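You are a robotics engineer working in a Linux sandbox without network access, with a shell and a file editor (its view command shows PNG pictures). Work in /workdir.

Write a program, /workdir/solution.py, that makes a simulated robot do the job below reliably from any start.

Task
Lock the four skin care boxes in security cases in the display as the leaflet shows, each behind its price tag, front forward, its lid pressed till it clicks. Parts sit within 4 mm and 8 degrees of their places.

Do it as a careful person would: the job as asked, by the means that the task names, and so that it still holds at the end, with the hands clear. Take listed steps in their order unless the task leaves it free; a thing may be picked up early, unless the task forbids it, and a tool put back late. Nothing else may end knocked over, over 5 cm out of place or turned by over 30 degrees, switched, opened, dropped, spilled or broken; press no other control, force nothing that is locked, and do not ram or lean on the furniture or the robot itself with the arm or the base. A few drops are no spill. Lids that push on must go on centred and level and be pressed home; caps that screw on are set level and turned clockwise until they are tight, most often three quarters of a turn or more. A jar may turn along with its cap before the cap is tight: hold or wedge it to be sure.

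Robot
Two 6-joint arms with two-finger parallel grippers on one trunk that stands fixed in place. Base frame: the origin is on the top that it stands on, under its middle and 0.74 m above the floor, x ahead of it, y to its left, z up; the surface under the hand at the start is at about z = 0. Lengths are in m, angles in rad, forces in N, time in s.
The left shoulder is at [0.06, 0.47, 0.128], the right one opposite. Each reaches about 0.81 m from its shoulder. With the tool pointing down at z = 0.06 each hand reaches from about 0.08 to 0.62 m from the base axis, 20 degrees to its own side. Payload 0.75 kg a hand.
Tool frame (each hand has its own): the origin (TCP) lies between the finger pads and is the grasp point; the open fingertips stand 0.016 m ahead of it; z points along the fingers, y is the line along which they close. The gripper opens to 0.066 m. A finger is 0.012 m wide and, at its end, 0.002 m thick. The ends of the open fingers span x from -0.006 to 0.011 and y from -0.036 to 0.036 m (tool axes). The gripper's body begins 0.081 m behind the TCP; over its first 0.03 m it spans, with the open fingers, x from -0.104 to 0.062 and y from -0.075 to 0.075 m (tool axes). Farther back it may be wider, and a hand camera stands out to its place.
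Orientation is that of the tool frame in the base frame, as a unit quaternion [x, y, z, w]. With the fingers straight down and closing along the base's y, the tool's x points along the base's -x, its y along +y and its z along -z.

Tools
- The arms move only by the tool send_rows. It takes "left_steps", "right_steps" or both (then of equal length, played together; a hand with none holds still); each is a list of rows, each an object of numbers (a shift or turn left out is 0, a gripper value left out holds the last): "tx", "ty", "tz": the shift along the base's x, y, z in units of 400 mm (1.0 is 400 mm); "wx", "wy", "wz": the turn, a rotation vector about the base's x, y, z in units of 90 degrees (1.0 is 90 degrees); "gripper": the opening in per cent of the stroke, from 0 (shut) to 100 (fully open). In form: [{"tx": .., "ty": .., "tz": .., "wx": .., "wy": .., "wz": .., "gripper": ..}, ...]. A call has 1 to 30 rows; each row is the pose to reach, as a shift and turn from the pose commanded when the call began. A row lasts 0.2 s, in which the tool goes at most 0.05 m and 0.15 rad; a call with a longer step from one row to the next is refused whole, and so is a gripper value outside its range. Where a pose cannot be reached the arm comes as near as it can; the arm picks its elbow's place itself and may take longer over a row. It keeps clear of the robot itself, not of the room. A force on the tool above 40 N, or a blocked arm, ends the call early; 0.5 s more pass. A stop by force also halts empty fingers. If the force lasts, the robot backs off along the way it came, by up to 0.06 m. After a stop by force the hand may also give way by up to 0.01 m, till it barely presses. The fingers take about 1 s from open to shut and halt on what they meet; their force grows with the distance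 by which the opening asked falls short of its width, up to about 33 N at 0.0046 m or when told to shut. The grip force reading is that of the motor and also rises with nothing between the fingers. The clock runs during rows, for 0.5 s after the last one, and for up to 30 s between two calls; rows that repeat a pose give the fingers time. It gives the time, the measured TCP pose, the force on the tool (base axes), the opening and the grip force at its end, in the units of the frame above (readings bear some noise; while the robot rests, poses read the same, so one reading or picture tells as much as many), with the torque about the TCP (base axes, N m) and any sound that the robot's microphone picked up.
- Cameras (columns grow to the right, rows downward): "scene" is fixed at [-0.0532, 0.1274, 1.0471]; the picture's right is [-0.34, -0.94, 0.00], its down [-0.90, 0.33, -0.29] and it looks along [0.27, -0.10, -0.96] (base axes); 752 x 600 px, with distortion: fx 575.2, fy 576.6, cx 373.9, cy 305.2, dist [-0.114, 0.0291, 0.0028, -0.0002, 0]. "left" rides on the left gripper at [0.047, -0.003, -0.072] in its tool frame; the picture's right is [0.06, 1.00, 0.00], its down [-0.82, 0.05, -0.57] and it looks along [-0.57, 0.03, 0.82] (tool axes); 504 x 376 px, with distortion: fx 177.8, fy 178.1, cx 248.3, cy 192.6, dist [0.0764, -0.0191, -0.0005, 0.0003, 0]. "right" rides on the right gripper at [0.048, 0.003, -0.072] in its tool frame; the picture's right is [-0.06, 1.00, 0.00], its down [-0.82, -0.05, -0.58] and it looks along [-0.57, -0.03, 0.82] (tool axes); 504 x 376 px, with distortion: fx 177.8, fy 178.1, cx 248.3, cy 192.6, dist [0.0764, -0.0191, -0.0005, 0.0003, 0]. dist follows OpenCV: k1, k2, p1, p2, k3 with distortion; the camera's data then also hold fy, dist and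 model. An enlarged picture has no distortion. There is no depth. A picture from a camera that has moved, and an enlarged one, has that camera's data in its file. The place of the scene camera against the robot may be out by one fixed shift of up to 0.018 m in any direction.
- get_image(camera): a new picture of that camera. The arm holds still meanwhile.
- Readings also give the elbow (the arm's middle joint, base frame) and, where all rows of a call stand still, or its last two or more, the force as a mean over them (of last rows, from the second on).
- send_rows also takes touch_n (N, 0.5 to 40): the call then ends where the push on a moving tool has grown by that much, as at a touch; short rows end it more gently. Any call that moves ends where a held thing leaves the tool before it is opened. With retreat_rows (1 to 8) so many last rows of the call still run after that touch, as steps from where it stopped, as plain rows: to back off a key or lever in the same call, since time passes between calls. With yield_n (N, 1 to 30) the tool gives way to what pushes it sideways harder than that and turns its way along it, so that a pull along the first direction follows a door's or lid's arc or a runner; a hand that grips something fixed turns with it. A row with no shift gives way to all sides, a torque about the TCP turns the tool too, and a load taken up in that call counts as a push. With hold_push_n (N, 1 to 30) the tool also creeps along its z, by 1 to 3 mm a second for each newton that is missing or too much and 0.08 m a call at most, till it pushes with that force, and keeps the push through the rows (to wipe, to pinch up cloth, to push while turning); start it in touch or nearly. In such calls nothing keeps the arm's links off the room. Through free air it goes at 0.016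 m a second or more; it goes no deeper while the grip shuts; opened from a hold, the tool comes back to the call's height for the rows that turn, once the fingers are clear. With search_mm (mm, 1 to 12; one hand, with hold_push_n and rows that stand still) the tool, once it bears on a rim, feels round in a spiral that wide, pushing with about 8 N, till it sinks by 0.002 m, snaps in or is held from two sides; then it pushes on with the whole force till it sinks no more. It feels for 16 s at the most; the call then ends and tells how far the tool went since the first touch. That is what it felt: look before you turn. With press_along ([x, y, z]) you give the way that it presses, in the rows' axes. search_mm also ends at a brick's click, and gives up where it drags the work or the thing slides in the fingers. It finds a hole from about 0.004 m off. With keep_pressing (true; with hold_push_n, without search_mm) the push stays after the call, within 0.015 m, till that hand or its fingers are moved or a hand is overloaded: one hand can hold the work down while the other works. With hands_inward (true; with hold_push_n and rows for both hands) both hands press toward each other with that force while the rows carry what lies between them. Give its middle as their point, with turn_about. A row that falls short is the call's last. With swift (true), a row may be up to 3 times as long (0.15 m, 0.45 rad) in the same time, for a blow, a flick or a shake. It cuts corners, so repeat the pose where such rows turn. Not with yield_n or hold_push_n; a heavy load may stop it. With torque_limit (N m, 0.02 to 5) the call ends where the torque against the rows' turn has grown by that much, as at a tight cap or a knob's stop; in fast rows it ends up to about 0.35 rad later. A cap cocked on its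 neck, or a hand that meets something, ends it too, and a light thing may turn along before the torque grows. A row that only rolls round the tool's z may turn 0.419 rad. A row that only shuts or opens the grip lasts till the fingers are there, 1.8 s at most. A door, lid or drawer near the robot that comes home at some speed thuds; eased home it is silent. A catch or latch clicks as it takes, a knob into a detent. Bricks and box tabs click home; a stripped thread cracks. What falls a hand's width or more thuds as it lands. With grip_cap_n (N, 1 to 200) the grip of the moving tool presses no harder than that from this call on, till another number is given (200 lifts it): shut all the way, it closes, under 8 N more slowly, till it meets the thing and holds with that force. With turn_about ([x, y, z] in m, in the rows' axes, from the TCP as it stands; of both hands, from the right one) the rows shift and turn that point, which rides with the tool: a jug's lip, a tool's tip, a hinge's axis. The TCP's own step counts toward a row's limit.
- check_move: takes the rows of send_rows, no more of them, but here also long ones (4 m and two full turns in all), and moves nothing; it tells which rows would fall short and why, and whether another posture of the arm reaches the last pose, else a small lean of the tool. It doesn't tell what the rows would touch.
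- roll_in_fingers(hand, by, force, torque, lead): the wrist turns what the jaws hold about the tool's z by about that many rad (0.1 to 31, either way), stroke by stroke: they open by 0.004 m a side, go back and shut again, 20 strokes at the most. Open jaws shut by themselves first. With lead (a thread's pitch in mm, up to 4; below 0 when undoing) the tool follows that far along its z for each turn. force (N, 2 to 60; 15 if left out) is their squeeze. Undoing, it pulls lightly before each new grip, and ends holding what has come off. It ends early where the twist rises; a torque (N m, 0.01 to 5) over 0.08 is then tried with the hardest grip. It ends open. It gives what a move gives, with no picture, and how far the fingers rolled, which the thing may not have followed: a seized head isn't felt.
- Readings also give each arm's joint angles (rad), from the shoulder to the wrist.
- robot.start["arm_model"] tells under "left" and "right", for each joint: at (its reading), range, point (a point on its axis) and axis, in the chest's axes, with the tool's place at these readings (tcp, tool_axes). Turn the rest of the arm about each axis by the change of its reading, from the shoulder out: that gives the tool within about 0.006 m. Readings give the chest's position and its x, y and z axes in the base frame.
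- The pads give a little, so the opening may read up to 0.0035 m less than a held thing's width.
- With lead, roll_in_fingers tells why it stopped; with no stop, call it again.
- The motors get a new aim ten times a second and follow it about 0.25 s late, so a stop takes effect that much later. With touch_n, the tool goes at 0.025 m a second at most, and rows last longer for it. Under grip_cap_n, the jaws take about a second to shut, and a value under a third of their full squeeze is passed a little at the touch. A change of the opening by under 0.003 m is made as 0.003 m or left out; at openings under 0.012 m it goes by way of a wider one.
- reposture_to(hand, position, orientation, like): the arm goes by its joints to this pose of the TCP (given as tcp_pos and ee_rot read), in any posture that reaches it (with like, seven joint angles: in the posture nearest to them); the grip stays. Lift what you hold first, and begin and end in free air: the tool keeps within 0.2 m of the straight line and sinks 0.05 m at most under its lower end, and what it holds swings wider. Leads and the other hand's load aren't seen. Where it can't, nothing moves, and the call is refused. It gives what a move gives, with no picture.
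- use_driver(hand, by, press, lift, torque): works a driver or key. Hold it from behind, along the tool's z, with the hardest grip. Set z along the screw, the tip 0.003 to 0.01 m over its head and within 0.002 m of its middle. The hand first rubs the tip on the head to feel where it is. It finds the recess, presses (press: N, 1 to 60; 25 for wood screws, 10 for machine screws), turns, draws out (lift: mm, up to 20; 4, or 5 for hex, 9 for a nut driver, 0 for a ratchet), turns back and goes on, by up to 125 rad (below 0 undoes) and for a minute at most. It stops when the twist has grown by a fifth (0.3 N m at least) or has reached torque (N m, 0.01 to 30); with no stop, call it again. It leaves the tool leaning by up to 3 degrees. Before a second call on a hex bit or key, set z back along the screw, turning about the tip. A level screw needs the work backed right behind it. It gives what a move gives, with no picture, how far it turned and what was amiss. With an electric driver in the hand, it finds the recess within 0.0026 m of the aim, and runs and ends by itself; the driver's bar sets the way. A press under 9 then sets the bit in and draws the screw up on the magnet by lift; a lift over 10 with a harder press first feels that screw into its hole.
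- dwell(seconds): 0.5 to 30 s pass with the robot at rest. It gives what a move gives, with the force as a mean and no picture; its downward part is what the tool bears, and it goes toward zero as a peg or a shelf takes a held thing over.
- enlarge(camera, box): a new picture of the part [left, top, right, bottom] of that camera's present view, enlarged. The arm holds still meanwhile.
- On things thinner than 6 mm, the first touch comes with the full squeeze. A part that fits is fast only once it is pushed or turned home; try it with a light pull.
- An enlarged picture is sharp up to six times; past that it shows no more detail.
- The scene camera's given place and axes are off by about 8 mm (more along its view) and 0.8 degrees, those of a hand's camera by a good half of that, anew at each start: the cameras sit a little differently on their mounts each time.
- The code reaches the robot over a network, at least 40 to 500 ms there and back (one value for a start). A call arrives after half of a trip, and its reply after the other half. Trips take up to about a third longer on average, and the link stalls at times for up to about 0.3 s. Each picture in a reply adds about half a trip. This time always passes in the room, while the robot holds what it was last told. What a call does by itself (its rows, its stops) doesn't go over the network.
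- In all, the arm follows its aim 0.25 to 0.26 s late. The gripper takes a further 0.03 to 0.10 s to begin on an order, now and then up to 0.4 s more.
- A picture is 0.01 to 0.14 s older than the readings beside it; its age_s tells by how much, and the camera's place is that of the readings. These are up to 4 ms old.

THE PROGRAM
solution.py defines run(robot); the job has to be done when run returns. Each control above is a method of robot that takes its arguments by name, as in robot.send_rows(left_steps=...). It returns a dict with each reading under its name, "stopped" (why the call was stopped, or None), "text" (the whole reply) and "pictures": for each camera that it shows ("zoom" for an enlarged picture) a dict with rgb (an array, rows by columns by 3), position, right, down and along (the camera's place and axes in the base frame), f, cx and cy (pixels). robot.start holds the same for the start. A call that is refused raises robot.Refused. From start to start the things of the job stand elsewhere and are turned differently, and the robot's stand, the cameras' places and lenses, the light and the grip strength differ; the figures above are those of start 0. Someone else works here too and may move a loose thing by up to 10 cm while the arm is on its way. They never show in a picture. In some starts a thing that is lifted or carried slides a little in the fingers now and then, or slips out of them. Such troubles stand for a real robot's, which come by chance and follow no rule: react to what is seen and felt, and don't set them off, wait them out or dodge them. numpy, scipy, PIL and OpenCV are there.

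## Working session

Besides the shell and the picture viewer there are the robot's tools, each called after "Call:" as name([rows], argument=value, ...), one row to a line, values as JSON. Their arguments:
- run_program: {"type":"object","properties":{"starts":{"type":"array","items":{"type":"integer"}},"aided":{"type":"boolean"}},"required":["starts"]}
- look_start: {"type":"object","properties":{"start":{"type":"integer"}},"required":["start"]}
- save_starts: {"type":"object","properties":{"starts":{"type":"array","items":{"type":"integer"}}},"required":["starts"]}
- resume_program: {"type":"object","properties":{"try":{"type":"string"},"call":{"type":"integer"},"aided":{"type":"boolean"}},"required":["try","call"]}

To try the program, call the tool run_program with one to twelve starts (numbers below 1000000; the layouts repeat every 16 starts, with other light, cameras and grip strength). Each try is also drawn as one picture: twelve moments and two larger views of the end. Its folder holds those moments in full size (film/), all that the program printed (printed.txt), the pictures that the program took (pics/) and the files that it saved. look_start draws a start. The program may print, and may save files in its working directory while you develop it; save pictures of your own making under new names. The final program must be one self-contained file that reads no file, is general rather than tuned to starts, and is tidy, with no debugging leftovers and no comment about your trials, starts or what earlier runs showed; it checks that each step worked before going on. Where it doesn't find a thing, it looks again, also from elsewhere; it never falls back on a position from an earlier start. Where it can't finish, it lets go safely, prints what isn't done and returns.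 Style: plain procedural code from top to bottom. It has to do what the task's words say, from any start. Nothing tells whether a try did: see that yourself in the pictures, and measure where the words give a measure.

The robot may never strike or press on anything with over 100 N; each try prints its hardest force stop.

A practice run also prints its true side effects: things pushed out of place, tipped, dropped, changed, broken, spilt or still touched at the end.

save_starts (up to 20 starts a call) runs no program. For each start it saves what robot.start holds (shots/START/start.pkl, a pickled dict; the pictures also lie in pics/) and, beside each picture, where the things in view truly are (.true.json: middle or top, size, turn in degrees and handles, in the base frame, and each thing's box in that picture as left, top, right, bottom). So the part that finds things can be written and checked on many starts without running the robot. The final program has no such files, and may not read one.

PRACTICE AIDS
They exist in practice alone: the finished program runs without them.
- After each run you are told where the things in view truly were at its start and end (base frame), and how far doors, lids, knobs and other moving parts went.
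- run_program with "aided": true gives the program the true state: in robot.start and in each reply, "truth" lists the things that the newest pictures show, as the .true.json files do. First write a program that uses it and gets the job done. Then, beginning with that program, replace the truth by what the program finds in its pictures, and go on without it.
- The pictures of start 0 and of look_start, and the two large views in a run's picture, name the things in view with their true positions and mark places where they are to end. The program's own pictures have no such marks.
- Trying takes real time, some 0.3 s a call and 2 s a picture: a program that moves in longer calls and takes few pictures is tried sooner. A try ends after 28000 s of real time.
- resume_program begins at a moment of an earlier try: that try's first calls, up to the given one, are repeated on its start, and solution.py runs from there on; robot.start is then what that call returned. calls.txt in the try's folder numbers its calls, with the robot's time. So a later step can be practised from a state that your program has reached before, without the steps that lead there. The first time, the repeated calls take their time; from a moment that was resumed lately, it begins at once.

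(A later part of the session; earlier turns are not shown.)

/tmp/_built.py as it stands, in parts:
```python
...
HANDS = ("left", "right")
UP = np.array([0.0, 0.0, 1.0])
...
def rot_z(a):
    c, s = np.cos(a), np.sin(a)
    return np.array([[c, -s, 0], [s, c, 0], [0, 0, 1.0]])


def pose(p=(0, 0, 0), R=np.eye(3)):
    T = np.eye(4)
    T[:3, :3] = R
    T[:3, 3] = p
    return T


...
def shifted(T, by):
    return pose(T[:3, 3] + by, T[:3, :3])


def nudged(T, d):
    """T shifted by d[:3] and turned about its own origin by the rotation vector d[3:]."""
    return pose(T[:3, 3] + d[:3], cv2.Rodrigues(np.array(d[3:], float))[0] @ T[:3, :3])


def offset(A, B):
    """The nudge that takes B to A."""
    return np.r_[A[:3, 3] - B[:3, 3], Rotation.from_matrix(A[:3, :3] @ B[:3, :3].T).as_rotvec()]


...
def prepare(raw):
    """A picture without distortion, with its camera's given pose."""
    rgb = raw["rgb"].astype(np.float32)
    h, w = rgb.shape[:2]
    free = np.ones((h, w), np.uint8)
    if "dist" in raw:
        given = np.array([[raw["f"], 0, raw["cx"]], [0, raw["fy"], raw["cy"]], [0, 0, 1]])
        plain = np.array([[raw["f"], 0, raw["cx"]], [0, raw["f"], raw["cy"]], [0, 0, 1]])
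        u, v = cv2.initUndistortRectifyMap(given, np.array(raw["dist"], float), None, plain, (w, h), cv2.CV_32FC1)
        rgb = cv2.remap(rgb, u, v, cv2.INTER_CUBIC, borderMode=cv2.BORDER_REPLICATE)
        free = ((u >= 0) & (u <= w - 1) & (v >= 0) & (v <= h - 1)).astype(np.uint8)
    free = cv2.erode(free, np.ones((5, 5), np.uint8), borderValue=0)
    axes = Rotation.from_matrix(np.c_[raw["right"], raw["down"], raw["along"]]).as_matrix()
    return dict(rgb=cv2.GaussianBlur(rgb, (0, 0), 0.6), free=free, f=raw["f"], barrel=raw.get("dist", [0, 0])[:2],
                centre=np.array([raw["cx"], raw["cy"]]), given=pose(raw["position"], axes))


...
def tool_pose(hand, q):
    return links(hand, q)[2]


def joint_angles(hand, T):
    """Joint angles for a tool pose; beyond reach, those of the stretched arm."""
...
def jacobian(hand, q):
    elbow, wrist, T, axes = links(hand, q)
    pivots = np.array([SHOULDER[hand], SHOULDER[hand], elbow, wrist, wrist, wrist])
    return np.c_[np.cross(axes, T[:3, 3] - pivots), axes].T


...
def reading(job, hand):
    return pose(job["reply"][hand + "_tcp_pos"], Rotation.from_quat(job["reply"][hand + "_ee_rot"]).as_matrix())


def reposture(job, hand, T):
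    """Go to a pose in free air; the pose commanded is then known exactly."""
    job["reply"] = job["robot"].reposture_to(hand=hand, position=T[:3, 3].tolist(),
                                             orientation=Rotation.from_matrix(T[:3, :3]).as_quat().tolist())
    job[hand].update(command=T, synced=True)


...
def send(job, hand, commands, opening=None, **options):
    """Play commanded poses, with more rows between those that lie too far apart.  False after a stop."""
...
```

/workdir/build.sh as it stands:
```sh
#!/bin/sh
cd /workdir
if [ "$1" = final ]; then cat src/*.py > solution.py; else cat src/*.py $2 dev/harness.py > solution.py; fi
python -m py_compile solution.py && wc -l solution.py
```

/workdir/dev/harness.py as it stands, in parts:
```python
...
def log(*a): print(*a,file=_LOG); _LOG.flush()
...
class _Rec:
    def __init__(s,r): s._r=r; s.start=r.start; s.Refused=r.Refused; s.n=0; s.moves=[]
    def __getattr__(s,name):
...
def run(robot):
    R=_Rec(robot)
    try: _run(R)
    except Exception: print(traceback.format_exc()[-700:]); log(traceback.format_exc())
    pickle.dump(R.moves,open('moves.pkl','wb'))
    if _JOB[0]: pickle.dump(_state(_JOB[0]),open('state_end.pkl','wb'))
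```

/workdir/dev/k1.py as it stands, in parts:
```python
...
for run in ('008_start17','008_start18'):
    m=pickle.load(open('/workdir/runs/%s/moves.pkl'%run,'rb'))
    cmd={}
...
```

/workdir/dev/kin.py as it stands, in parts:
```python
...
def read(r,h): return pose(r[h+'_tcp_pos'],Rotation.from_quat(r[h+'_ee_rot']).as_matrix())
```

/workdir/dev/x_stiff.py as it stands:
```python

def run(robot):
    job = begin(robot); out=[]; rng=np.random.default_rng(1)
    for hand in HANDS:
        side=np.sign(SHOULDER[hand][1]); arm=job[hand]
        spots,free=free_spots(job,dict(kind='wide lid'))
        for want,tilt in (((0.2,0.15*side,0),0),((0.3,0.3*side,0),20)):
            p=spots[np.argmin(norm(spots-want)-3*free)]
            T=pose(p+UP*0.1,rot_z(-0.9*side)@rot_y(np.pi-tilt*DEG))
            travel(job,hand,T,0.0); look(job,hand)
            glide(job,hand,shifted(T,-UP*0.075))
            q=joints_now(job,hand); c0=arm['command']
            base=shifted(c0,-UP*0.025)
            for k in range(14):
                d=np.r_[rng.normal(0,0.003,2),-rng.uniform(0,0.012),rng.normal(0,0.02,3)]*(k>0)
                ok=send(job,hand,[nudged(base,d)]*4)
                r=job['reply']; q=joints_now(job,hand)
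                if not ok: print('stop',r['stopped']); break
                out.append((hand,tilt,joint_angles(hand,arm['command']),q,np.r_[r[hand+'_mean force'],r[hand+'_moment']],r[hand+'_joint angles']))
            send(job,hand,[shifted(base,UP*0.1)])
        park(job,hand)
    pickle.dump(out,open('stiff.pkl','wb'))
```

Call:
run_program(starts=[17,18])

```text
start 17: the program ran to its end; ended at 9 s after 10 calls; force stops 0; side effects: none; picture: runs/011_start17/film.png
truly, at the start (base frame, m): tall security case middle [0.339, 0.383, 0.043], turned 133.0 degrees; serum box middle [0.115, -0.245, 0.049], turned -80.0 degrees; wide security case middle [0.407, 0.199, 0.025], turned -114.0 degrees; night cream box middle [0.299, -0.35, 0.031], turned -92.0 degrees; wide security case middle [0.328, -0.074, 0.025], turned -75.0 degrees; day cream box middle [0.33, 0.059, 0.031], turned -172.0 degrees; tall security case middle [0.223, -0.211, 0.043], turned -120.0 degrees; sun fluid box middle [0.395, 0.309, 0.049], turned -42.0 degrees; tall lock lid middle [0.302, 0.136, 0.017], turned -81.0 degrees; wide lock lid middle [0.117, 0.225, 0.017], turned -99.0 degrees; wide lock lid middle [0.077, -0.326, 0.017], turned -71.0 degrees; tall lock lid middle [0.279, -0.44, 0.017], turned 43.0 degrees; security case leaflet middle [0.537, -0.127, 0.133], turned -71.0 degrees; shelf divider middle [0.285, -0.85, 0.037], turned -90.0 degrees
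truly, at the end (base frame, m): tall security case middle [0.339, 0.383, 0.043], turned 133.0 degrees; serum box middle [0.115, -0.245, 0.049], turned -80.0 degrees; wide security case middle [0.407, 0.199, 0.025], turned -114.0 degrees; night cream box middle [0.299, -0.35, 0.031], turned -92.0 degrees; wide security case middle [0.328, -0.074, 0.025], turned -75.0 degrees; day cream box middle [0.33, 0.059, 0.031], turned -172.0 degrees; tall security case middle [0.223, -0.211, 0.043], turned -120.0 degrees; sun fluid box middle [0.395, 0.309, 0.049], turned -42.0 degrees; tall lock lid middle [0.302, 0.136, 0.017], turned -81.0 degrees; wide lock lid middle [0.117, 0.225, 0.017], turned -99.0 degrees; wide lock lid middle [0.077, -0.326, 0.017], turned -71.0 degrees; tall lock lid middle [0.279, -0.44, 0.017], turned 43.0 degrees; shelf divider middle [0.285, -0.85, 0.037], turned -90.0 degrees; shelf divider middle [0.285, -0.892, 0.037], turned -90.0 degrees; shelf divider middle [0.285, -0.934, 0.037], turned -90.0 degrees; shelf ticket middle [0.21, -1.022, 0.03], turned -90.0 degrees
er(c,r,*a,**k)
              ~~~~~^^^^^^^^^^^^
  File "solution.py", line 1414, in _look1
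    P=arm['picture']; pickle.dump((c[1],hand,dict({k:P[k] for k in('free','f','centre','given','barrel')},rgb=P['rgb'].astype(np.float16)),[[i for i,t in enumerate(job['things']) if t is f][0] for f in focus],getattr(R,'truth',None)),open('looks/%03d.pkl'%_N[0],'wb'))
                      ~~~~~~~~~~~^^^^^^^^^^^^^^^^^^^^^^^^^^^^^^^^^^^^^^^^^^^^^^^^^^^^^^^^^^^^^^^^^^^^^^^^^^^^^^^^^^^^^^^^^^^^^^^^^^^^^^^^^^^^^^^^^^^^^^^^^^^^^^^^^^^^^^^^^^^^^^^^^^^^^^^^^^^^^^^^^^^^^^^^^^^^^^^^^^^^^^^^^^^^^^^^^^^^^^^^^^^^^^^^^^^^^^^^^^^^^^^^^^^^^^^^^^^
AttributeError: Can't get local object '_Rec.__getattr__.<locals>.call'

start 18: the program ran to its end; ended at 10 s after 9 calls; force stops 0; side effects: none; picture: runs/011_start18/film.png
truly, at the start (base frame, m): tall security case middle [0.372, 0.374, 0.043], turned -52.0 degrees; serum box middle [0.262, -0.201, 0.049], turned 58.0 degrees; wide security case middle [0.394, 0.216, 0.025], turned 42.0 degrees; night cream box middle [0.383, -0.353, 0.031], turned -91.0 degrees; wide security case middle [0.372, -0.015, 0.025], turned -104.0 degrees; day cream box middle [0.379, 0.098, 0.031], turned -82.0 degrees; tall security case middle [0.343, -0.216, 0.043], turned -109.0 degrees; sun fluid box middle [0.419, 0.301, 0.049], turned -85.0 degrees; tall lock lid middle [0.142, 0.16, 0.017], turned 119.0 degrees; wide lock lid middle [0.224, 0.351, 0.017], turned -125.0 degrees; wide lock lid middle [0.297, -0.328, 0.017], turned -121.0 degrees; tall lock lid middle [0.297, -0.433, 0.017], turned -86.0 degrees; security case leaflet middle [0.621, 0.089, 0.133], turned -100.0 degrees
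truly, at the end (base frame, m): tall security case middle [0.372, 0.374, 0.043], turned -52.0 degrees; serum box middle [0.262, -0.201, 0.049], turned 58.0 degrees; wide security case middle [0.394, 0.216, 0.025], turned 42.0 degrees; night cream box middle [0.383, -0.353, 0.031], turned -91.0 degrees; wide security case middle [0.372, -0.015, 0.025], turned -104.0 degrees; day cream box middle [0.379, 0.098, 0.031], turned -82.0 degrees; tall security case middle [0.343, -0.216, 0.043], turned -109.0 degrees; sun fluid box middle [0.419, 0.301, 0.049], turned -85.0 degrees; tall lock lid middle [0.142, 0.16, 0.017], turned 119.0 degrees; wide lock lid middle [0.224, 0.351, 0.017], turned -125.0 degrees; wide lock lid middle [0.297, -0.328, 0.017], turned -121.0 degrees; tall lock lid middle [0.297, -0.433, 0.017], turned -86.0 degrees; shelf divider middle [0.335, -0.85, 0.037], turned -90.0 degrees; shelf divider middle [0.335, -0.892, 0.037], turned -90.0 degrees; shelf divider middle [0.335, -0.934, 0.037], turned -90.0 degrees; shelf ticket middle [0.26, -1.022, 0.03], turned -90.0 degrees
er(c,r,*a,**k)
              ~~~~~^^^^^^^^^^^^
  File "solution.py", line 1414, in _look1
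    P=arm['picture']; pickle.dump((c[1],hand,dict({k:P[k] for k in('free','f','centre','given','barrel')},rgb=P['rgb'].astype(np.float16)),[[i for i,t in enumerate(job['things']) if t is f][0] for f in focus],getattr(R,'truth',None)),open('looks/%03d.pkl'%_N[0],'wb'))
                      ~~~~~~~~~~~^^^^^^^^^^^^^^^^^^^^^^^^^^^^^^^^^^^^^^^^^^^^^^^^^^^^^^^^^^^^^^^^^^^^^^^^^^^^^^^^^^^^^^^^^^^^^^^^^^^^^^^^^^^^^^^^^^^^^^^^^^^^^^^^^^^^^^^^^^^^^^^^^^^^^^^^^^^^^^^^^^^^^^^^^^^^^^^^^^^^^^^^^^^^^^^^^^^^^^^^^^^^^^^^^^^^^^^^^^^^^^^^^^^^^^^^^^^
AttributeError: Can't get local object '_Rec.__getattr__.<locals>.call'
```

```bash
cd /workdir && cat > dev/k4.py <<'E'
exec(open('/workdir/dev/lib.py').read())
for run in ('011_start17','011_start18'):
    D=pickle.load(open('runs/%s/stiff.pkl'%run,'rb'))
    for h in HANDS:
        S=[d for d in D if d[0]==h]
        if not S: continue
        dq=np.array([d[2]-d[3] for d in S]); tau=np.array([jacobian(h,d[3]).T@d[4] for d in S]); grp=np.array([[d[1]==0,d[1]!=0] for d in S])*1.0
        K=[];res=[]
        for j in range(6):
            X=np.c_[dq[:,j],grp]; c,*_=np.linalg.lstsq(X,-tau[:,j],rcond=None); K.append(c[0]); res.append(np.std(X@c+tau[:,j]))
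        print(run,h,len(S),np.array(K),np.array(res),dq.std(0)*1000,'Fz',np.array([d[4][2] for d in S]).round(0)[:8])
E
python dev/k4.py
```

```text
Traceback (most recent call last):
  File "/workdir/dev/k4.py", line 3, in <module>
    D=pickle.load(open('runs/%s/stiff.pkl'%run,'rb'))
                  ~~~~^^^^^^^^^^^^^^^^^^^^^^^^^^^^^^
FileNotFoundError: [Errno 2] No such file or directory: 'runs/011_start17/stiff.pkl'
```

```bash
cd /workdir && python - <<'E'
s=open('dev/harness.py').read()
s=s.replace("s.n=0; s.moves=[]","s.n=0; s.moves=[]; s.truth=None")
s=s.replace("print(traceback.format_exc()[-700:]); log(traceback.format_exc())","tb='\\n'.join(l[:150] for l in traceback.format_exc().split('\\n') if l.strip(' ^~')); print('CRASH',tb[-300:]); log(tb)")
open('dev/harness.py','w').write(s)
E
./build.sh dev dev/x_stiff.py; sed -i "s/('011_start17','011_start18')/('012_start17',)/" dev/k4.py
```

```text
1434 solution.py
```

Call:
run_program(starts=[17])

```text
start 17: the program ran to its end; ended at 56 s after 32 calls; force stops 4, the hardest at 55 N; side effects: none; picture: runs/012_start17/film.png
truly, at the start (base frame, m): tall security case middle [0.339, 0.383, 0.043], turned 133.0 degrees; serum box middle [0.115, -0.245, 0.049], turned -80.0 degrees; wide security case middle [0.407, 0.199, 0.025], turned -114.0 degrees; night cream box middle [0.299, -0.35, 0.031], turned -92.0 degrees; wide security case middle [0.328, -0.074, 0.025], turned -75.0 degrees; day cream box middle [0.33, 0.059, 0.031], turned -172.0 degrees; tall security case middle [0.223, -0.211, 0.043], turned -120.0 degrees; sun fluid box middle [0.395, 0.309, 0.049], turned -42.0 degrees; tall lock lid middle [0.302, 0.136, 0.017], turned -81.0 degrees; wide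 lock lid middle [0.117, 0.225, 0.017], turned -99.0 degrees; wide lock lid middle [0.077, -0.326, 0.017], turned -71.0 degrees; tall lock lid middle [0.279, -0.44, 0.017], turned 43.0 degrees; security case leaflet middle [0.537, -0.127, 0.133], turned -71.0 degrees; shelf divider middle [0.285, -0.85, 0.037], turned -90.0 degrees
truly, at the end (base frame, m): tall security case middle [0.339, 0.383, 0.043], turned 133.0 degrees; serum box middle [0.115, -0.245, 0.049], turned -80.0 degrees; wide security case middle [0.407, 0.199, 0.025], turned -114.0 degrees; night cream box middle [0.299, -0.35, 0.031], turned -92.0 degrees; wide security case middle [0.328, -0.074, 0.025], turned -75.0 degrees; day cream box middle [0.33, 0.059, 0.031], turned -172.0 degrees; tall security case middle [0.223, -0.211, 0.043], turned -120.0 degrees; sun fluid box middle [0.395, 0.309, 0.049], turned -42.0 degrees; tall lock lid middle [0.302, 0.136, 0.017], turned -81.0 degrees; wide lock lid middle [0.117, 0.225, 0.017], turned -99.0 degrees; wide lock lid middle [0.077, -0.326, 0.017], turned -71.0 degrees; tall lock lid middle [0.279, -0.44, 0.017], turned 43.0 degrees; shelf divider middle [0.285, -0.85, 0.037], turned -90.0 degrees; shelf ticket middle [0.21, -1.022, 0.03], turned -90.0 degrees
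stop stopped in row 3 (left hand): the force on the tool passed its limit at 49 N (the readings are from after the stop); the commanded pose is now the measured one
stop stopped in row 3 (left hand): the force on the tool passed its limit at 55 N (the readings are from after the stop); the commanded pose is now the measured one
stop stopped in row 3 (right hand): the force on the tool passed its limit at 40 N (the readings are from after the stop); the commanded pose is now the measured one
stop stopped in row 3 (right hand): the force on the tool passed its limit at 40 N (the readings are from after the stop); the commanded pose is now the measured one
```

```bash
cd /workdir && python dev/k4.py
```

```text
(no output)
```

```bash
cd /workdir && python - <<'E'
s=open('dev/x_stiff.py').read()
s=s.replace("base=shifted(c0,-UP*0.025)","""base=shifted(c0,-UP*0.008)
            for k in range(12):
                send(job,hand,[base]*2)
                if job['reply'][hand+'_force'][2]>15: break
                base=shifted(base,-UP*0.002)""")
s=s.replace("d=np.r_[rng.normal(0,0.003,2),-rng.uniform(0,0.012),rng.normal(0,0.02,3)]*(k>0)","d=np.r_[rng.normal(0,0.0015,2),rng.uniform(-0.0025,0.002),rng.normal(0,0.012,3)]*(k>0)").replace("range(14)","range(22)")
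open('dev/x_stiff.py','w').write(s)
E
./build.sh dev dev/x_stiff.py; sed -i "s/('012_start17',)/('013_start18',)/" dev/k4.py
```

```text
1438 solution.py
```

Call:
run_program(starts=[18])

```text
start 18: the program ran to its end; ended at 142 s after 94 calls; force stops 2, the hardest at 45 N; side effects: none; picture: runs/013_start18/film.png
truly, at the start (base frame, m): tall security case middle [0.372, 0.374, 0.043], turned -52.0 degrees; serum box middle [0.262, -0.201, 0.049], turned 58.0 degrees; wide security case middle [0.394, 0.216, 0.025], turned 42.0 degrees; night cream box middle [0.383, -0.353, 0.031], turned -91.0 degrees; wide security case middle [0.372, -0.015, 0.025], turned -104.0 degrees; day cream box middle [0.379, 0.098, 0.031], turned -82.0 degrees; tall security case middle [0.343, -0.216, 0.043], turned -109.0 degrees; sun fluid box middle [0.419, 0.301, 0.049], turned -85.0 degrees; tall lock lid middle [0.142, 0.16, 0.017], turned 119.0 degrees; wide lock lid middle [0.224, 0.351, 0.017], turned -125.0 degrees; wide lock lid middle [0.297, -0.328, 0.017], turned -121.0 degrees; tall lock lid middle [0.297, -0.433, 0.017], turned -86.0 degrees; security case leaflet middle [0.621, 0.089, 0.133], turned -100.0 degrees
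truly, at the end (base frame, m): tall security case middle [0.372, 0.374, 0.043], turned -52.0 degrees; serum box middle [0.262, -0.201, 0.049], turned 58.0 degrees; wide security case middle [0.394, 0.216, 0.025], turned 42.0 degrees; night cream box middle [0.383, -0.353, 0.031], turned -91.0 degrees; wide security case middle [0.372, -0.015, 0.025], turned -104.0 degrees; day cream box middle [0.379, 0.098, 0.031], turned -82.0 degrees; tall security case middle [0.343, -0.216, 0.043], turned -109.0 degrees; sun fluid box middle [0.419, 0.301, 0.049], turned -85.0 degrees; tall lock lid middle [0.142, 0.16, 0.017], turned 119.0 degrees; wide lock lid middle [0.224, 0.351, 0.017], turned -125.0 degrees; wide lock lid middle [0.297, -0.328, 0.017], turned -121.0 degrees; tall lock lid middle [0.297, -0.433, 0.017], turned -86.0 degrees
stop stopped in row 3 (left hand): the force on the tool passed its limit at 41 N (the readings are from after the stop); the commanded pose is now the measured one
stop stopped in row 3 (right hand): the force on the tool passed its limit at 45 N (the readings are from after the stop); the commanded pose is now the measured one
```

```bash
cd /workdir && python dev/k4.py
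```

```text
013_start18 left 32 [ 61.867 -31.735 187.877  12.685  39.017   0.253] [0.344 1.631 0.682 0.126 0.505 0.052] [3.679 4.647 5.148 7.066 8.398 7.439] Fz [18. 18. 13. 12. 17. 11. 22. 20.]
013_start18 right 23 [ 63.251  22.657 154.904  17.101  28.973   2.581] [0.255 1.515 0.734 0.181 0.454 0.064] [3.888 6.095 5.214 5.268 8.749 8.305] Fz [21. 28. 17. 18. 19.  7. 23. 14.]
```

```bash
cd /workdir && cat > dev/k5.py <<'E'
exec(open('/workdir/dev/lib.py').read())
D=pickle.load(open('runs/013_start18/stiff.pkl','rb'))
for h in HANDS:
  for tilt in (0,20):
    S=[d for d in D if d[0]==h and d[1]==tilt]
    if len(S)<9: continue
    W=rot_z(S[0][3][0]); Q=np.kron(np.eye(2),W)
    T0=tool_pose(h,S[0][2])
    c=np.array([offset(tool_pose(h,d[2]),T0)@Q for d in S])*np.repeat([1000,57.3],3); m=np.array([offset(tool_pose(h,d[3]),T0)@Q for d in S])*np.repeat([1000,57.3],3); F=np.array([d[4]@Q for d in S])
    print(h,tilt,len(S),S[0][3],'meanF',F.mean(0))
    X=np.c_[c[:,[0,2,4]],np.ones(len(S))]
    for name,y in (('Fr',F[:,0]),('Fz',F[:,2]),('r',m[:,0]),('z',m[:,2]),('pitch',m[:,4])):
        k,*_=np.linalg.lstsq(X,y,rcond=None); print('  ',name,k,'res %.2f'%np.std(X@k-y))
E
python dev/k5.py
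```

```text
left 0 22 [-1.362  0.423  1.696 -0.032  1.046 -0.485] meanF [-4.806  0.816 14.772 -0.032  0.159 -0.02 ]
   Fr [-1.955  0.682 -0.978 -3.898] res 1.18
   Fz [ 0.512 -1.198 -4.217 14.523] res 2.78
   r [ 0.05 -0.01  0.23 -0.64] res 0.08
   z [0.009 0.006 0.058 3.359] res 0.05
   pitch [ 0.212 -0.001  0.608 -0.099] res 0.19
left 20 10 [-0.574 -0.048  2.465 -0.325  0.429  0.55 ] meanF [-9.952  0.405 20.955  0.046  0.223 -0.017]
   Fr [ -2.578   3.24    3.476 -12.495] res 0.58
   Fz [ 2.222 -5.406 -8.442 25.474] res 2.37
   r [ 0.173  0.212 -0.174 -0.491] res 0.26
   z [-0.078  0.02   0.09   4.131] res 0.07
   pitch [ 0.015 -0.025  0.537 -0.138] res 0.14
right 0 22 [1.31  0.077 2.25  0.007 0.787 0.427] meanF [-4.912 -0.977 17.184  0.038  0.246  0.015]
   Fr [-1.908  1.287  0.362 -4.87 ] res 1.10
   Fz [ 0.758 -2.932 -4.924 15.099] res 3.64
   r [ 0.036  0.06   0.146 -1.353] res 0.11
   z [-0.029 -0.004 -0.082  1.793] res 0.07
   pitch [0.087 0.074 0.602 0.221] res 0.29
```

```bash
cd /workdir && cat > dev/k6.py <<'E'
exec(open('/workdir/dev/lib.py').read())
run,a,b=sys.argv[1],int(sys.argv[2]),int(sys.argv[3])
m=pickle.load(open('/workdir/runs/%s/moves.pkl'%run,'rb')); cmd={}; lastq={}
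for n,name,kw,r in m:
    if name=='reposture_to': cmd[kw['hand']]=pose(kw['position'],Rotation.from_quat(kw['orientation']).as_matrix()); continue
    for h in HANDS:
        if h+'_steps' in kw:
            s=kw[h+'_steps'][-1]; old=joint_angles(h,cmd[h])
            cmd[h]=nudged(cmd[h],np.array([s.get(k,0) for k in("tx","ty","tz","wx","wy","wz")])*np.repeat([0.4,np.pi/2],3))
            q=joint_angles(h,reading(dict(reply=r),h)); c=joint_angles(h,cmd[h]); f=lambda v:' '.join('%5.0f'%x for x in v*1000)
            if a<=n<=b: print(n,h[0],len(kw[h+'_steps']),'dcmd',f(c-old),'| moved',f(q-lastq.get(h,q)),'| lag',f(c-q),'| F',np.round(r[h+'_force']).astype(int),q[[1,2,4]].round(2))
            lastq[h]=q
E
grep -n "PICK" runs/008_start17/log.txt | cut -c1-100; python dev/k6.py 008_start17 96 122; sed -n '/PICK #94/,/PICK #123/p' runs/008_start17/log.txt | sed 's/arm\[[^]]*\]//' | cut -c1-135
```

```text
3:PICK #10 t=5 tall case [0.339 0.387 0.043] left tilt 0 cost 0.0  
12:PICK #25 t=29 wide case [0.408 0.201 0.025] left tilt -0 cost 1.0  
21:PICK #41 t=53 wide case [ 0.329 -0.074  0.025] right tilt 0 cost 1.0  
31:PICK #60 t=82 tall case [ 0.225 -0.212  0.043] right tilt 0 cost 0.0  
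41:PICK #77 t=104 day cream [0.331 0.061 0.03 ] left tilt 0 cost 0.0  read
50:PICK #94 t=134 night cream [ 0.301 -0.353  0.03 ] right tilt -9 cost 0.3  read
65:PICK #123 t=171 serum [ 0.116 -0.246  0.049] right tilt -27 cost 2.3  read
74:PICK #138 t=191 sun fluid [0.397 0.313 0.048] left tilt -27 cost 1.7  read
85:PICK #159 t=223 wide lid [0.117 0.227 0.017] left tilt 0 cost 0.1  
99:PICK #183 t=254 wide lid [ 0.078 -0.327  0.016] right tilt 0 cost 1.2  
96 l 3 dcmd   155   -65    71     0    -4   -17 | moved   157   -62    63     1     1   -23 | lag     2   -26     3    -1    -4    -1 | F [2 4 3] [-0.36  1.7   1.8 ]
97 r 24 dcmd  1594   149   573   162  -752 -1237 | moved  1588   127   571   160  -742 -1228 | lag     2     0     4     3    -7    -7 | F [ 1 -1  3] [-0.23  2.26  1.09]
99 r 3 dcmd    10     5     0     6    -8    16 | moved     8     6     2     7    -5     0 | lag     4    -0     3     3    -9     8 | F [1 0 2] [-0.22  2.26  1.08]
101 r 5 dcmd     2    87    82    20  -169   -42 | moved     5    88    81    15  -173   -30 | lag     0    -1     4     7    -5    -4 | F [ 1 -1  3] [-0.13  2.34  0.91]
103 r 1 dcmd     0     0     0     0     0     0 | moved    -1    -1     3     7    -3    -8 | lag     1    -0     1     0    -2     5 | F [0 0 5] [-0.13  2.34  0.9 ]
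104 r 22 dcmd   895   758 -1365  -140   508   977 | moved   894   768 -1369  -138   514   986 | lag     2   -11     5    -1    -9    -4 | F [0 2 1] [0.63 0.97 1.42]
106 r 3 dcmd    -7   -47    39     0   -32   -17 | moved    -3    -8    46    -0   -36   -20 | lag    -2   -50    -1    -1    -4    -2 | F [ 2 11  0] [0.63 1.02 1.38]
108 r 3 dcmd     7    -1   -19    -5    11    15 | moved     3    -3    -2    -4     2    11 | lag     3   -47   -19    -1     5     3 | F [ 0  2 -2] [0.62 1.02 1.38]
110 r 2 dcmd    -0    -0     1     9   -13   -16 | moved     0    -2    -7     9    -2   -16 | lag     2   -46   -11    -1    -6     3 | F [-2 -2 -5] [0.62 1.01 1.38]
112 r 3 dcmd    -0    43    15    -6    13    10 | moved    -0     3    12    -5     3    10 | lag     2    -6    -8    -2     4     3 | F [1 3 2] [0.62 1.02 1.39]
114 r 3 dcmd    -0   -48     0    -1   -21     1 | moved    -1    -5     0    -1   -14    -2 | lag     2   -48    -8    -2    -3     6 | F [ 2  7 -1] [0.62 1.02 1.37]
116 r 3 dcmd     0    51    25    -1   -19    -8 | moved    -0    12    16     0   -15     1 | lag     3   -10     1    -3    -8    -2 | F [0 1 2] [0.63 1.04 1.36]
118 r 3 dcmd   -13   -53    23    29   -25   -12 | moved   -10   -13    24    26   -25   -13 | lag    -1   -50    -0    -0    -7    -1 | F [ 2  9 -1] [0.62 1.06 1.33]
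120 r 5 dcmd    -5    58    86    18  -112   -14 | moved    -3    18    87    11  -115   -13 | lag    -3   -10    -1     7    -4    -1 | F [1 3 2] [0.64 1.15 1.22]
121 r 1 dcmd     0     0     0     0     0     0 | moved     1     1     1     5    -3    -1 | lag    -4   -12    -2     2    -1    -0 | F [-1  4  5] [0.64 1.15 1.21]
122 r 4 dcmd     0   -64  -100    -7   120    15 | moved    -3   -29   -85    -4   115    14 | lag    -0   -46   -17    -0     4     0 | F [-1  0 -3] [0.61 1.06 1.33]
PICK #94 t=134 night cream [ 0.301 -0.353  0.03 ] right tilt -9 cost 0.3  read
  L035 #98 t=148 r ok 0.1s  d:0.39/69 nc:1.00/53 dc:0.25/16 sf:1.00/20 wl:0.42/13 tl:0.80/17 wl:0.92/26
  L036 #100 t=149 r ok 0.1s  d:0.40/70 nc:1.00/53 dc:0.19/16 sf:1.00/20 wl:0.41/12 tl:0.82/17 wl:1.00/25
  L037 #102 t=151 r ok 0.1s  d:0.41/72 nc:0.98/61 dc:0.30/19 sf:1.00/18 wl:0.41/8 tl:0.80/18 tc:0.61/15
  gripped 39.3 force 32
  L038 #105 t=158 r ok 0.1s  inhand[  0.2   0.0   0.1 | 0.15  0.04  0.64] goal[ -0.3   1.9  57.2 |-0.24  0.22 -0.80] d:0.82/87 tl:1.00/
  L039 #107 t=159 r ok 0.1s  inhand[ -0.1   0.1   0.0 |-0.21 -0.13 -0.08] goal[  0.8  -1.2  47.9 |-0.21  0.25  0.19] d:0.82/94 tl:1.00/
  L040 #109 t=160 r ok 0.1s  inhand[  0.2   0.1  -0.2 | 0.11  0.18  0.31] goal[  0.1  -1.1  50.4 |-0.29 -0.02 -0.54] d:0.82/87 tl:1.00/
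  L041 #111 t=162 r ok 0.1s  inhand[ -0.1  -0.1   0.2 | 0.02 -0.06 -0.23] goal[ -1.0   1.6  53.5 | 0.52  0.11  0.51] d:0.85/88 tl:1.00/
  L042 #113 t=163 r ok 0.1s  inhand[  0.2   0.1  -0.2 |-0.11  0.34  0.03] goal[ -1.2  -2.4  47.6 |-0.90  0.34  0.10] d:0.81/86 dc:0.51/
  L043 #115 t=164 r ok 0.1s  inhand[ -0.1   0.0  -0.0 | 0.04 -0.31  0.17] goal[  0.2   0.9  51.0 | 0.49 -0.10 -0.06] d:0.84/88 tl:1.00/
  L044 #117 t=166 r ok 0.1s  inhand[  0.6  -0.4  -0.4 | 0.95  1.10 -0.25] goal[  0.4  -0.8  39.7 |-1.36 -0.86 -0.03] d:0.83/89 tl:0.86/
  L045 #119 t=167 r ok 0.1s  inhand[  0.6  -0.3  -0.6 | 0.62  0.77 -0.25] goal[  0.6  -1.2  40.4 |-0.87 -0.51  0.14] d:0.86/84 tl:1.00/
  L046 #123 t=171 r ok 0.1s  d:0.79/163 nc:0.91/43 wl:0.94/8 tl:1.00/14 wc:1.00/39 tc:0.97/26
  PUT slot 1 [ -0.1   0.2  -0.0 |-0.00  0.00 -0.41]
PICK #123 t=171 serum [ 0.116 -0.246  0.049] right tilt -27 cost 2.3  read
```

```bash
cd /workdir && sed -n '/PICK #159/,/PICK #183/p' runs/008_start17/log.txt | sed 's/arm\[[^]]*\]//' | cut -c1-200; grep -h "goal" runs/008_start1[78]/log.txt | sed 's/.*\(L[0-9]*\) .* \([lr]\) ok.*goal\(\[[^]]*\]\).*\*\([a-z]*\):.*/\1 \2 \4 \3/' | awk '{printf "%s%s",$0,(NR%2?"   ":"\n")}' | head -40
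```

```text
PICK #159 t=223 wide lid [0.117 0.227 0.017] left tilt 0 cost 0.1  
  L061 #161 t=227 l ok 0.1s  d:0.58/85 nc:0.58/9 dc:0.56/12 sf:0.93/7 wl:0.99/82 tl:0.96/22 wl:0.79/11
  L062 #163 t=229 l ok 0.1s  d:0.47/53 nc:0.23/6 wl:0.99/80 tl:1.00/4
  gripped 53.3 force 33
  L063 #166 t=235 l ok 0.1s  inhand[  0.1  -0.0   0.2 | 0.67  0.70  0.07] goal[ -1.2   1.3  38.1 | 1.28  0.89  0.62] d:0.89/81 s:0.54/15 dc:1.00/14 sf:0.92/32 tl:1.00/33 tl:0.97/19 wl:0.57/27 *wl:0.91
  L064 #168 t=236 l ok 0.1s  inhand[ -0.0   0.0  -0.0 |-0.12 -0.16  0.02] goal[  0.5  -0.2  29.6 |-0.15 -0.15  0.35] d:0.86/77 s:0.47/18 dc:1.00/16 sf:0.92/32 tl:1.00/26 tl:0.92/18 wl:0.60/26 *wl:0.97
  L065 #170 t=238 l ok 0.1s  inhand[  0.0  -0.0  -0.0 | 0.01  0.14 -0.06] goal[ -0.2   0.1  18.1 | 0.38  0.01  0.07] d:0.87/80 s:0.54/20 dc:1.00/21 sf:0.93/34 tl:0.96/25 tl:0.83/17 wl:0.52/30 *wl:0.97
  L066 #172 t=239 l ok 0.1s  inhand[  0.0   0.0   0.0 |-0.17 -0.01  0.10] goal[  0.1   0.4  10.2 | 0.25  0.08 -0.15] d:0.82/79 s:0.43/22 dc:1.00/23 sf:0.90/33 tl:1.00/23 tl:0.81/17 wl:0.57/31 *wl:0.81
  L067 #174 t=242 l ok 0.1s  inhand[ -0.0   0.0   0.0 |-0.14  0.20 -0.13] goal[  0.3   0.6   3.1 | 0.41 -0.03  0.07] d:0.81/82 s:0.30/22 dc:1.00/27 sf:0.89/23 tl:1.00/21 tl:0.70/17 wl:0.51/31 *wl:0.86
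  L068 #176 t=245 l ok 0.1s  inhand[  0.1  -0.1  -0.2 | 0.32  0.68 -0.09] goal[  0.7  -0.5   3.1 | 0.59  0.11  0.17] d:0.74/83 s:0.22/19 dc:1.00/27 sf:0.89/25 tl:0.95/21 tl:0.66/17 wl:0.53/30 *wl:0.82
  L069 #178 t=247 l ok 0.1s  inhand[  0.0   0.0  -0.1 |-0.13  0.42 -0.06] goal[  0.7  -1.1   2.9 | 0.58 -0.22  0.32] d:0.77/82 s:0.24/16 dc:1.00/27 sf:0.92/25 tl:0.95/21 tl:0.70/17 wl:0.58/27 *wl:0.84
  L070 #180 t=250 l ok 0.1s  inhand[  0.1  -0.0  -0.2 | 0.22  0.61 -0.01] goal[  0.7  -0.9   2.0 | 0.83 -0.05  0.52] d:0.79/80 s:0.22/18 dc:1.00/27 sf:0.91/25 tl:1.00/19 tl:0.76/16 wl:0.59/27 *wl:0.85
  L071 #183 t=254 l ok 0.1s  d:0.90/124 s:0.57/17 dc:0.93/27 sf:0.90/31 wl:0.90/83 tl:0.96/25 wl:0.60/29
  PUT slot 1 [  0.9  -1.2   0.2 | 0.01  0.00  0.13]
PICK #183 t=254 wide lid [ 0.078 -0.327  0.016] right tilt 0 cost 1.2  
L005 l tc [ -2.0  -0.4  31.9 | 0.30 -0.19 -0.18]   L006 l tc [ -0.3   0.0  21.0 | 0.06  0.08 -0.24]
L007 l tc [ -0.0   0.1  11.5 | 0.03  0.05  0.05]   L011 l wc [ -0.5  -0.4  32.0 | 0.11  0.11  0.01]
L012 l wc [ -0.5  -0.4  21.5 | 0.17  0.28 -0.00]   L013 l wc [ -0.4  -0.2  11.7 | 0.09  0.19  0.02]
L018 r wc [ -3.1   1.1  32.0 | 0.05  0.37 -0.16]   L019 r wc [  0.0  -0.1  22.7 |-0.27  0.24 -0.27]
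L020 r wc [  0.2  -0.2  11.2 | 0.06  0.22  0.03]   L024 r tc [ -0.2  -1.2  32.8 | 0.05 -0.47 -0.30]
L025 r tc [  1.5  -0.6  21.5 | 0.04 -0.13 -0.30]   L026 r tc [ -0.3  -0.5  20.3 |-0.25  0.20 -0.04]
L027 r tc [ -0.8  -0.4  11.8 | 0.03 -0.13  0.24]   L031 l dc [ -0.4  -0.2  61.0 |-0.17 -0.00  0.29]
L032 l dc [ -0.5  -0.4  50.9 |-0.16  0.20 -0.04]   L033 l dc [ -0.4  -0.5  40.4 | 0.02  0.10 -0.27]
L038 r nc [ -0.3   1.9  57.2 |-0.24  0.22 -0.80]   L039 r nc [  0.8  -1.2  47.9 |-0.21  0.25  0.19]
L040 r nc [  0.1  -1.1  50.4 |-0.29 -0.02 -0.54]   L041 r nc [ -1.0   1.6  53.5 | 0.52  0.11  0.51]
L042 r nc [ -1.2  -2.4  47.6 |-0.90  0.34  0.10]   L043 r nc [  0.2   0.9  51.0 | 0.49 -0.10 -0.06]
L044 r nc [  0.4  -0.8  39.7 |-1.36 -0.86 -0.03]   L045 r nc [  0.6  -1.2  40.4 |-0.87 -0.51  0.14]
L049 r s [  0.0   1.1  99.7 | 0.27  0.75  0.45]   L050 r s [  0.2  -0.4  84.9 |-0.15 -0.10 -0.01]
L051 r s [ -1.0   0.2  75.6 | 0.19  0.49  0.56]   L056 l sf [ -2.7  -0.5  98.6 | 0.37  0.52 -0.63]
L057 l sf [ -0.6  -0.8  83.6 | 0.11  0.23 -0.31]   L058 l sf [  0.2   0.3  85.7 | 0.10 -0.09 -0.03]
L059 l sf [  0.7  -0.2  76.1 | 0.02 -0.23  0.58]   L063 l wl [ -1.2   1.3  38.1 | 1.28  0.89  0.62]
L064 l wl [  0.5  -0.2  29.6 |-0.15 -0.15  0.35]   L065 l wl [ -0.2   0.1  18.1 | 0.38  0.01  0.07]
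L066 l wl [  0.1   0.4  10.2 | 0.25  0.08 -0.15]   L067 l wl [  0.3   0.6   3.1 | 0.41 -0.03  0.07]
L068 l wl [  0.7  -0.5   3.1 | 0.59  0.11  0.17]   L069 l wl [  0.7  -1.1   2.9 | 0.58 -0.22  0.32]
L070 l wl [  0.7  -0.9   2.0 | 0.83 -0.05  0.52]   L006 l tc [ -1.1  -1.2  32.1 | 0.37 -0.00 -0.24]
L007 l tc [ -0.1  -1.0  21.3 | 0.09 -0.01  0.10]   L008 l tc [ -0.6   0.9  10.8 | 0.19  0.10  0.02]
L012 l wc [ -1.7  -2.5  31.6 |-0.02 -0.09 -0.16]   L013 l wc [  0.8   0.8  21.9 |-0.01  0.30  0.08]
L014 l wc [  0.0   0.8  20.3 | 0.26  0.09  0.08]   L015 l wc [ -0.3  -0.3  11.0 |-0.14 -0.00  0.13]
L020 r wc [ -0.4  -0.2  34.3 | 0.04  0.21  0.03]   L021 r wc [ -0.6  -0.2  22.3 |-0.22  0.08  0.05]
L022 r wc [ -0.6  -0.1  12.4 |-0.05  0.25  0.05]   L026 r tc [  1.1  -1.7  32.4 | 0.34 -0.19 -0.22]
L027 r tc [  0.1  -0.0  21.5 |-0.02  0.06  0.06]   L028 r tc [ -0.4   0.4  13.1 |-0.22 -0.31 -0.04]
L032 l dc [ -0.7  -0.6  57.7 | 0.80  0.98  0.25]   L033 l dc [ -0.6   1.4  48.6 | 0.67  0.30 -0.04]
L034 l dc [ -0.4   0.6  49.0 | 0.16  0.14 -0.09]   L035 l dc [ -0.7   1.1  41.3 | 0.19  0.18 -0.12]
L039 r nc [ -1.7  -0.6  60.1 |-0.25 -0.17 -0.22]   L040 r nc [  1.0  -1.5  44.8 |-2.10  0.93 -0.14]
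L041 r nc [ -0.6   0.9  46.4 | 1.03 -0.62  0.02]   L042 r nc [  0.3   0.6  48.9 | 0.04  0.23  0.13]
L043 r nc [ -0.3   1.1  40.5 | 0.06 -0.25  0.16]   
```

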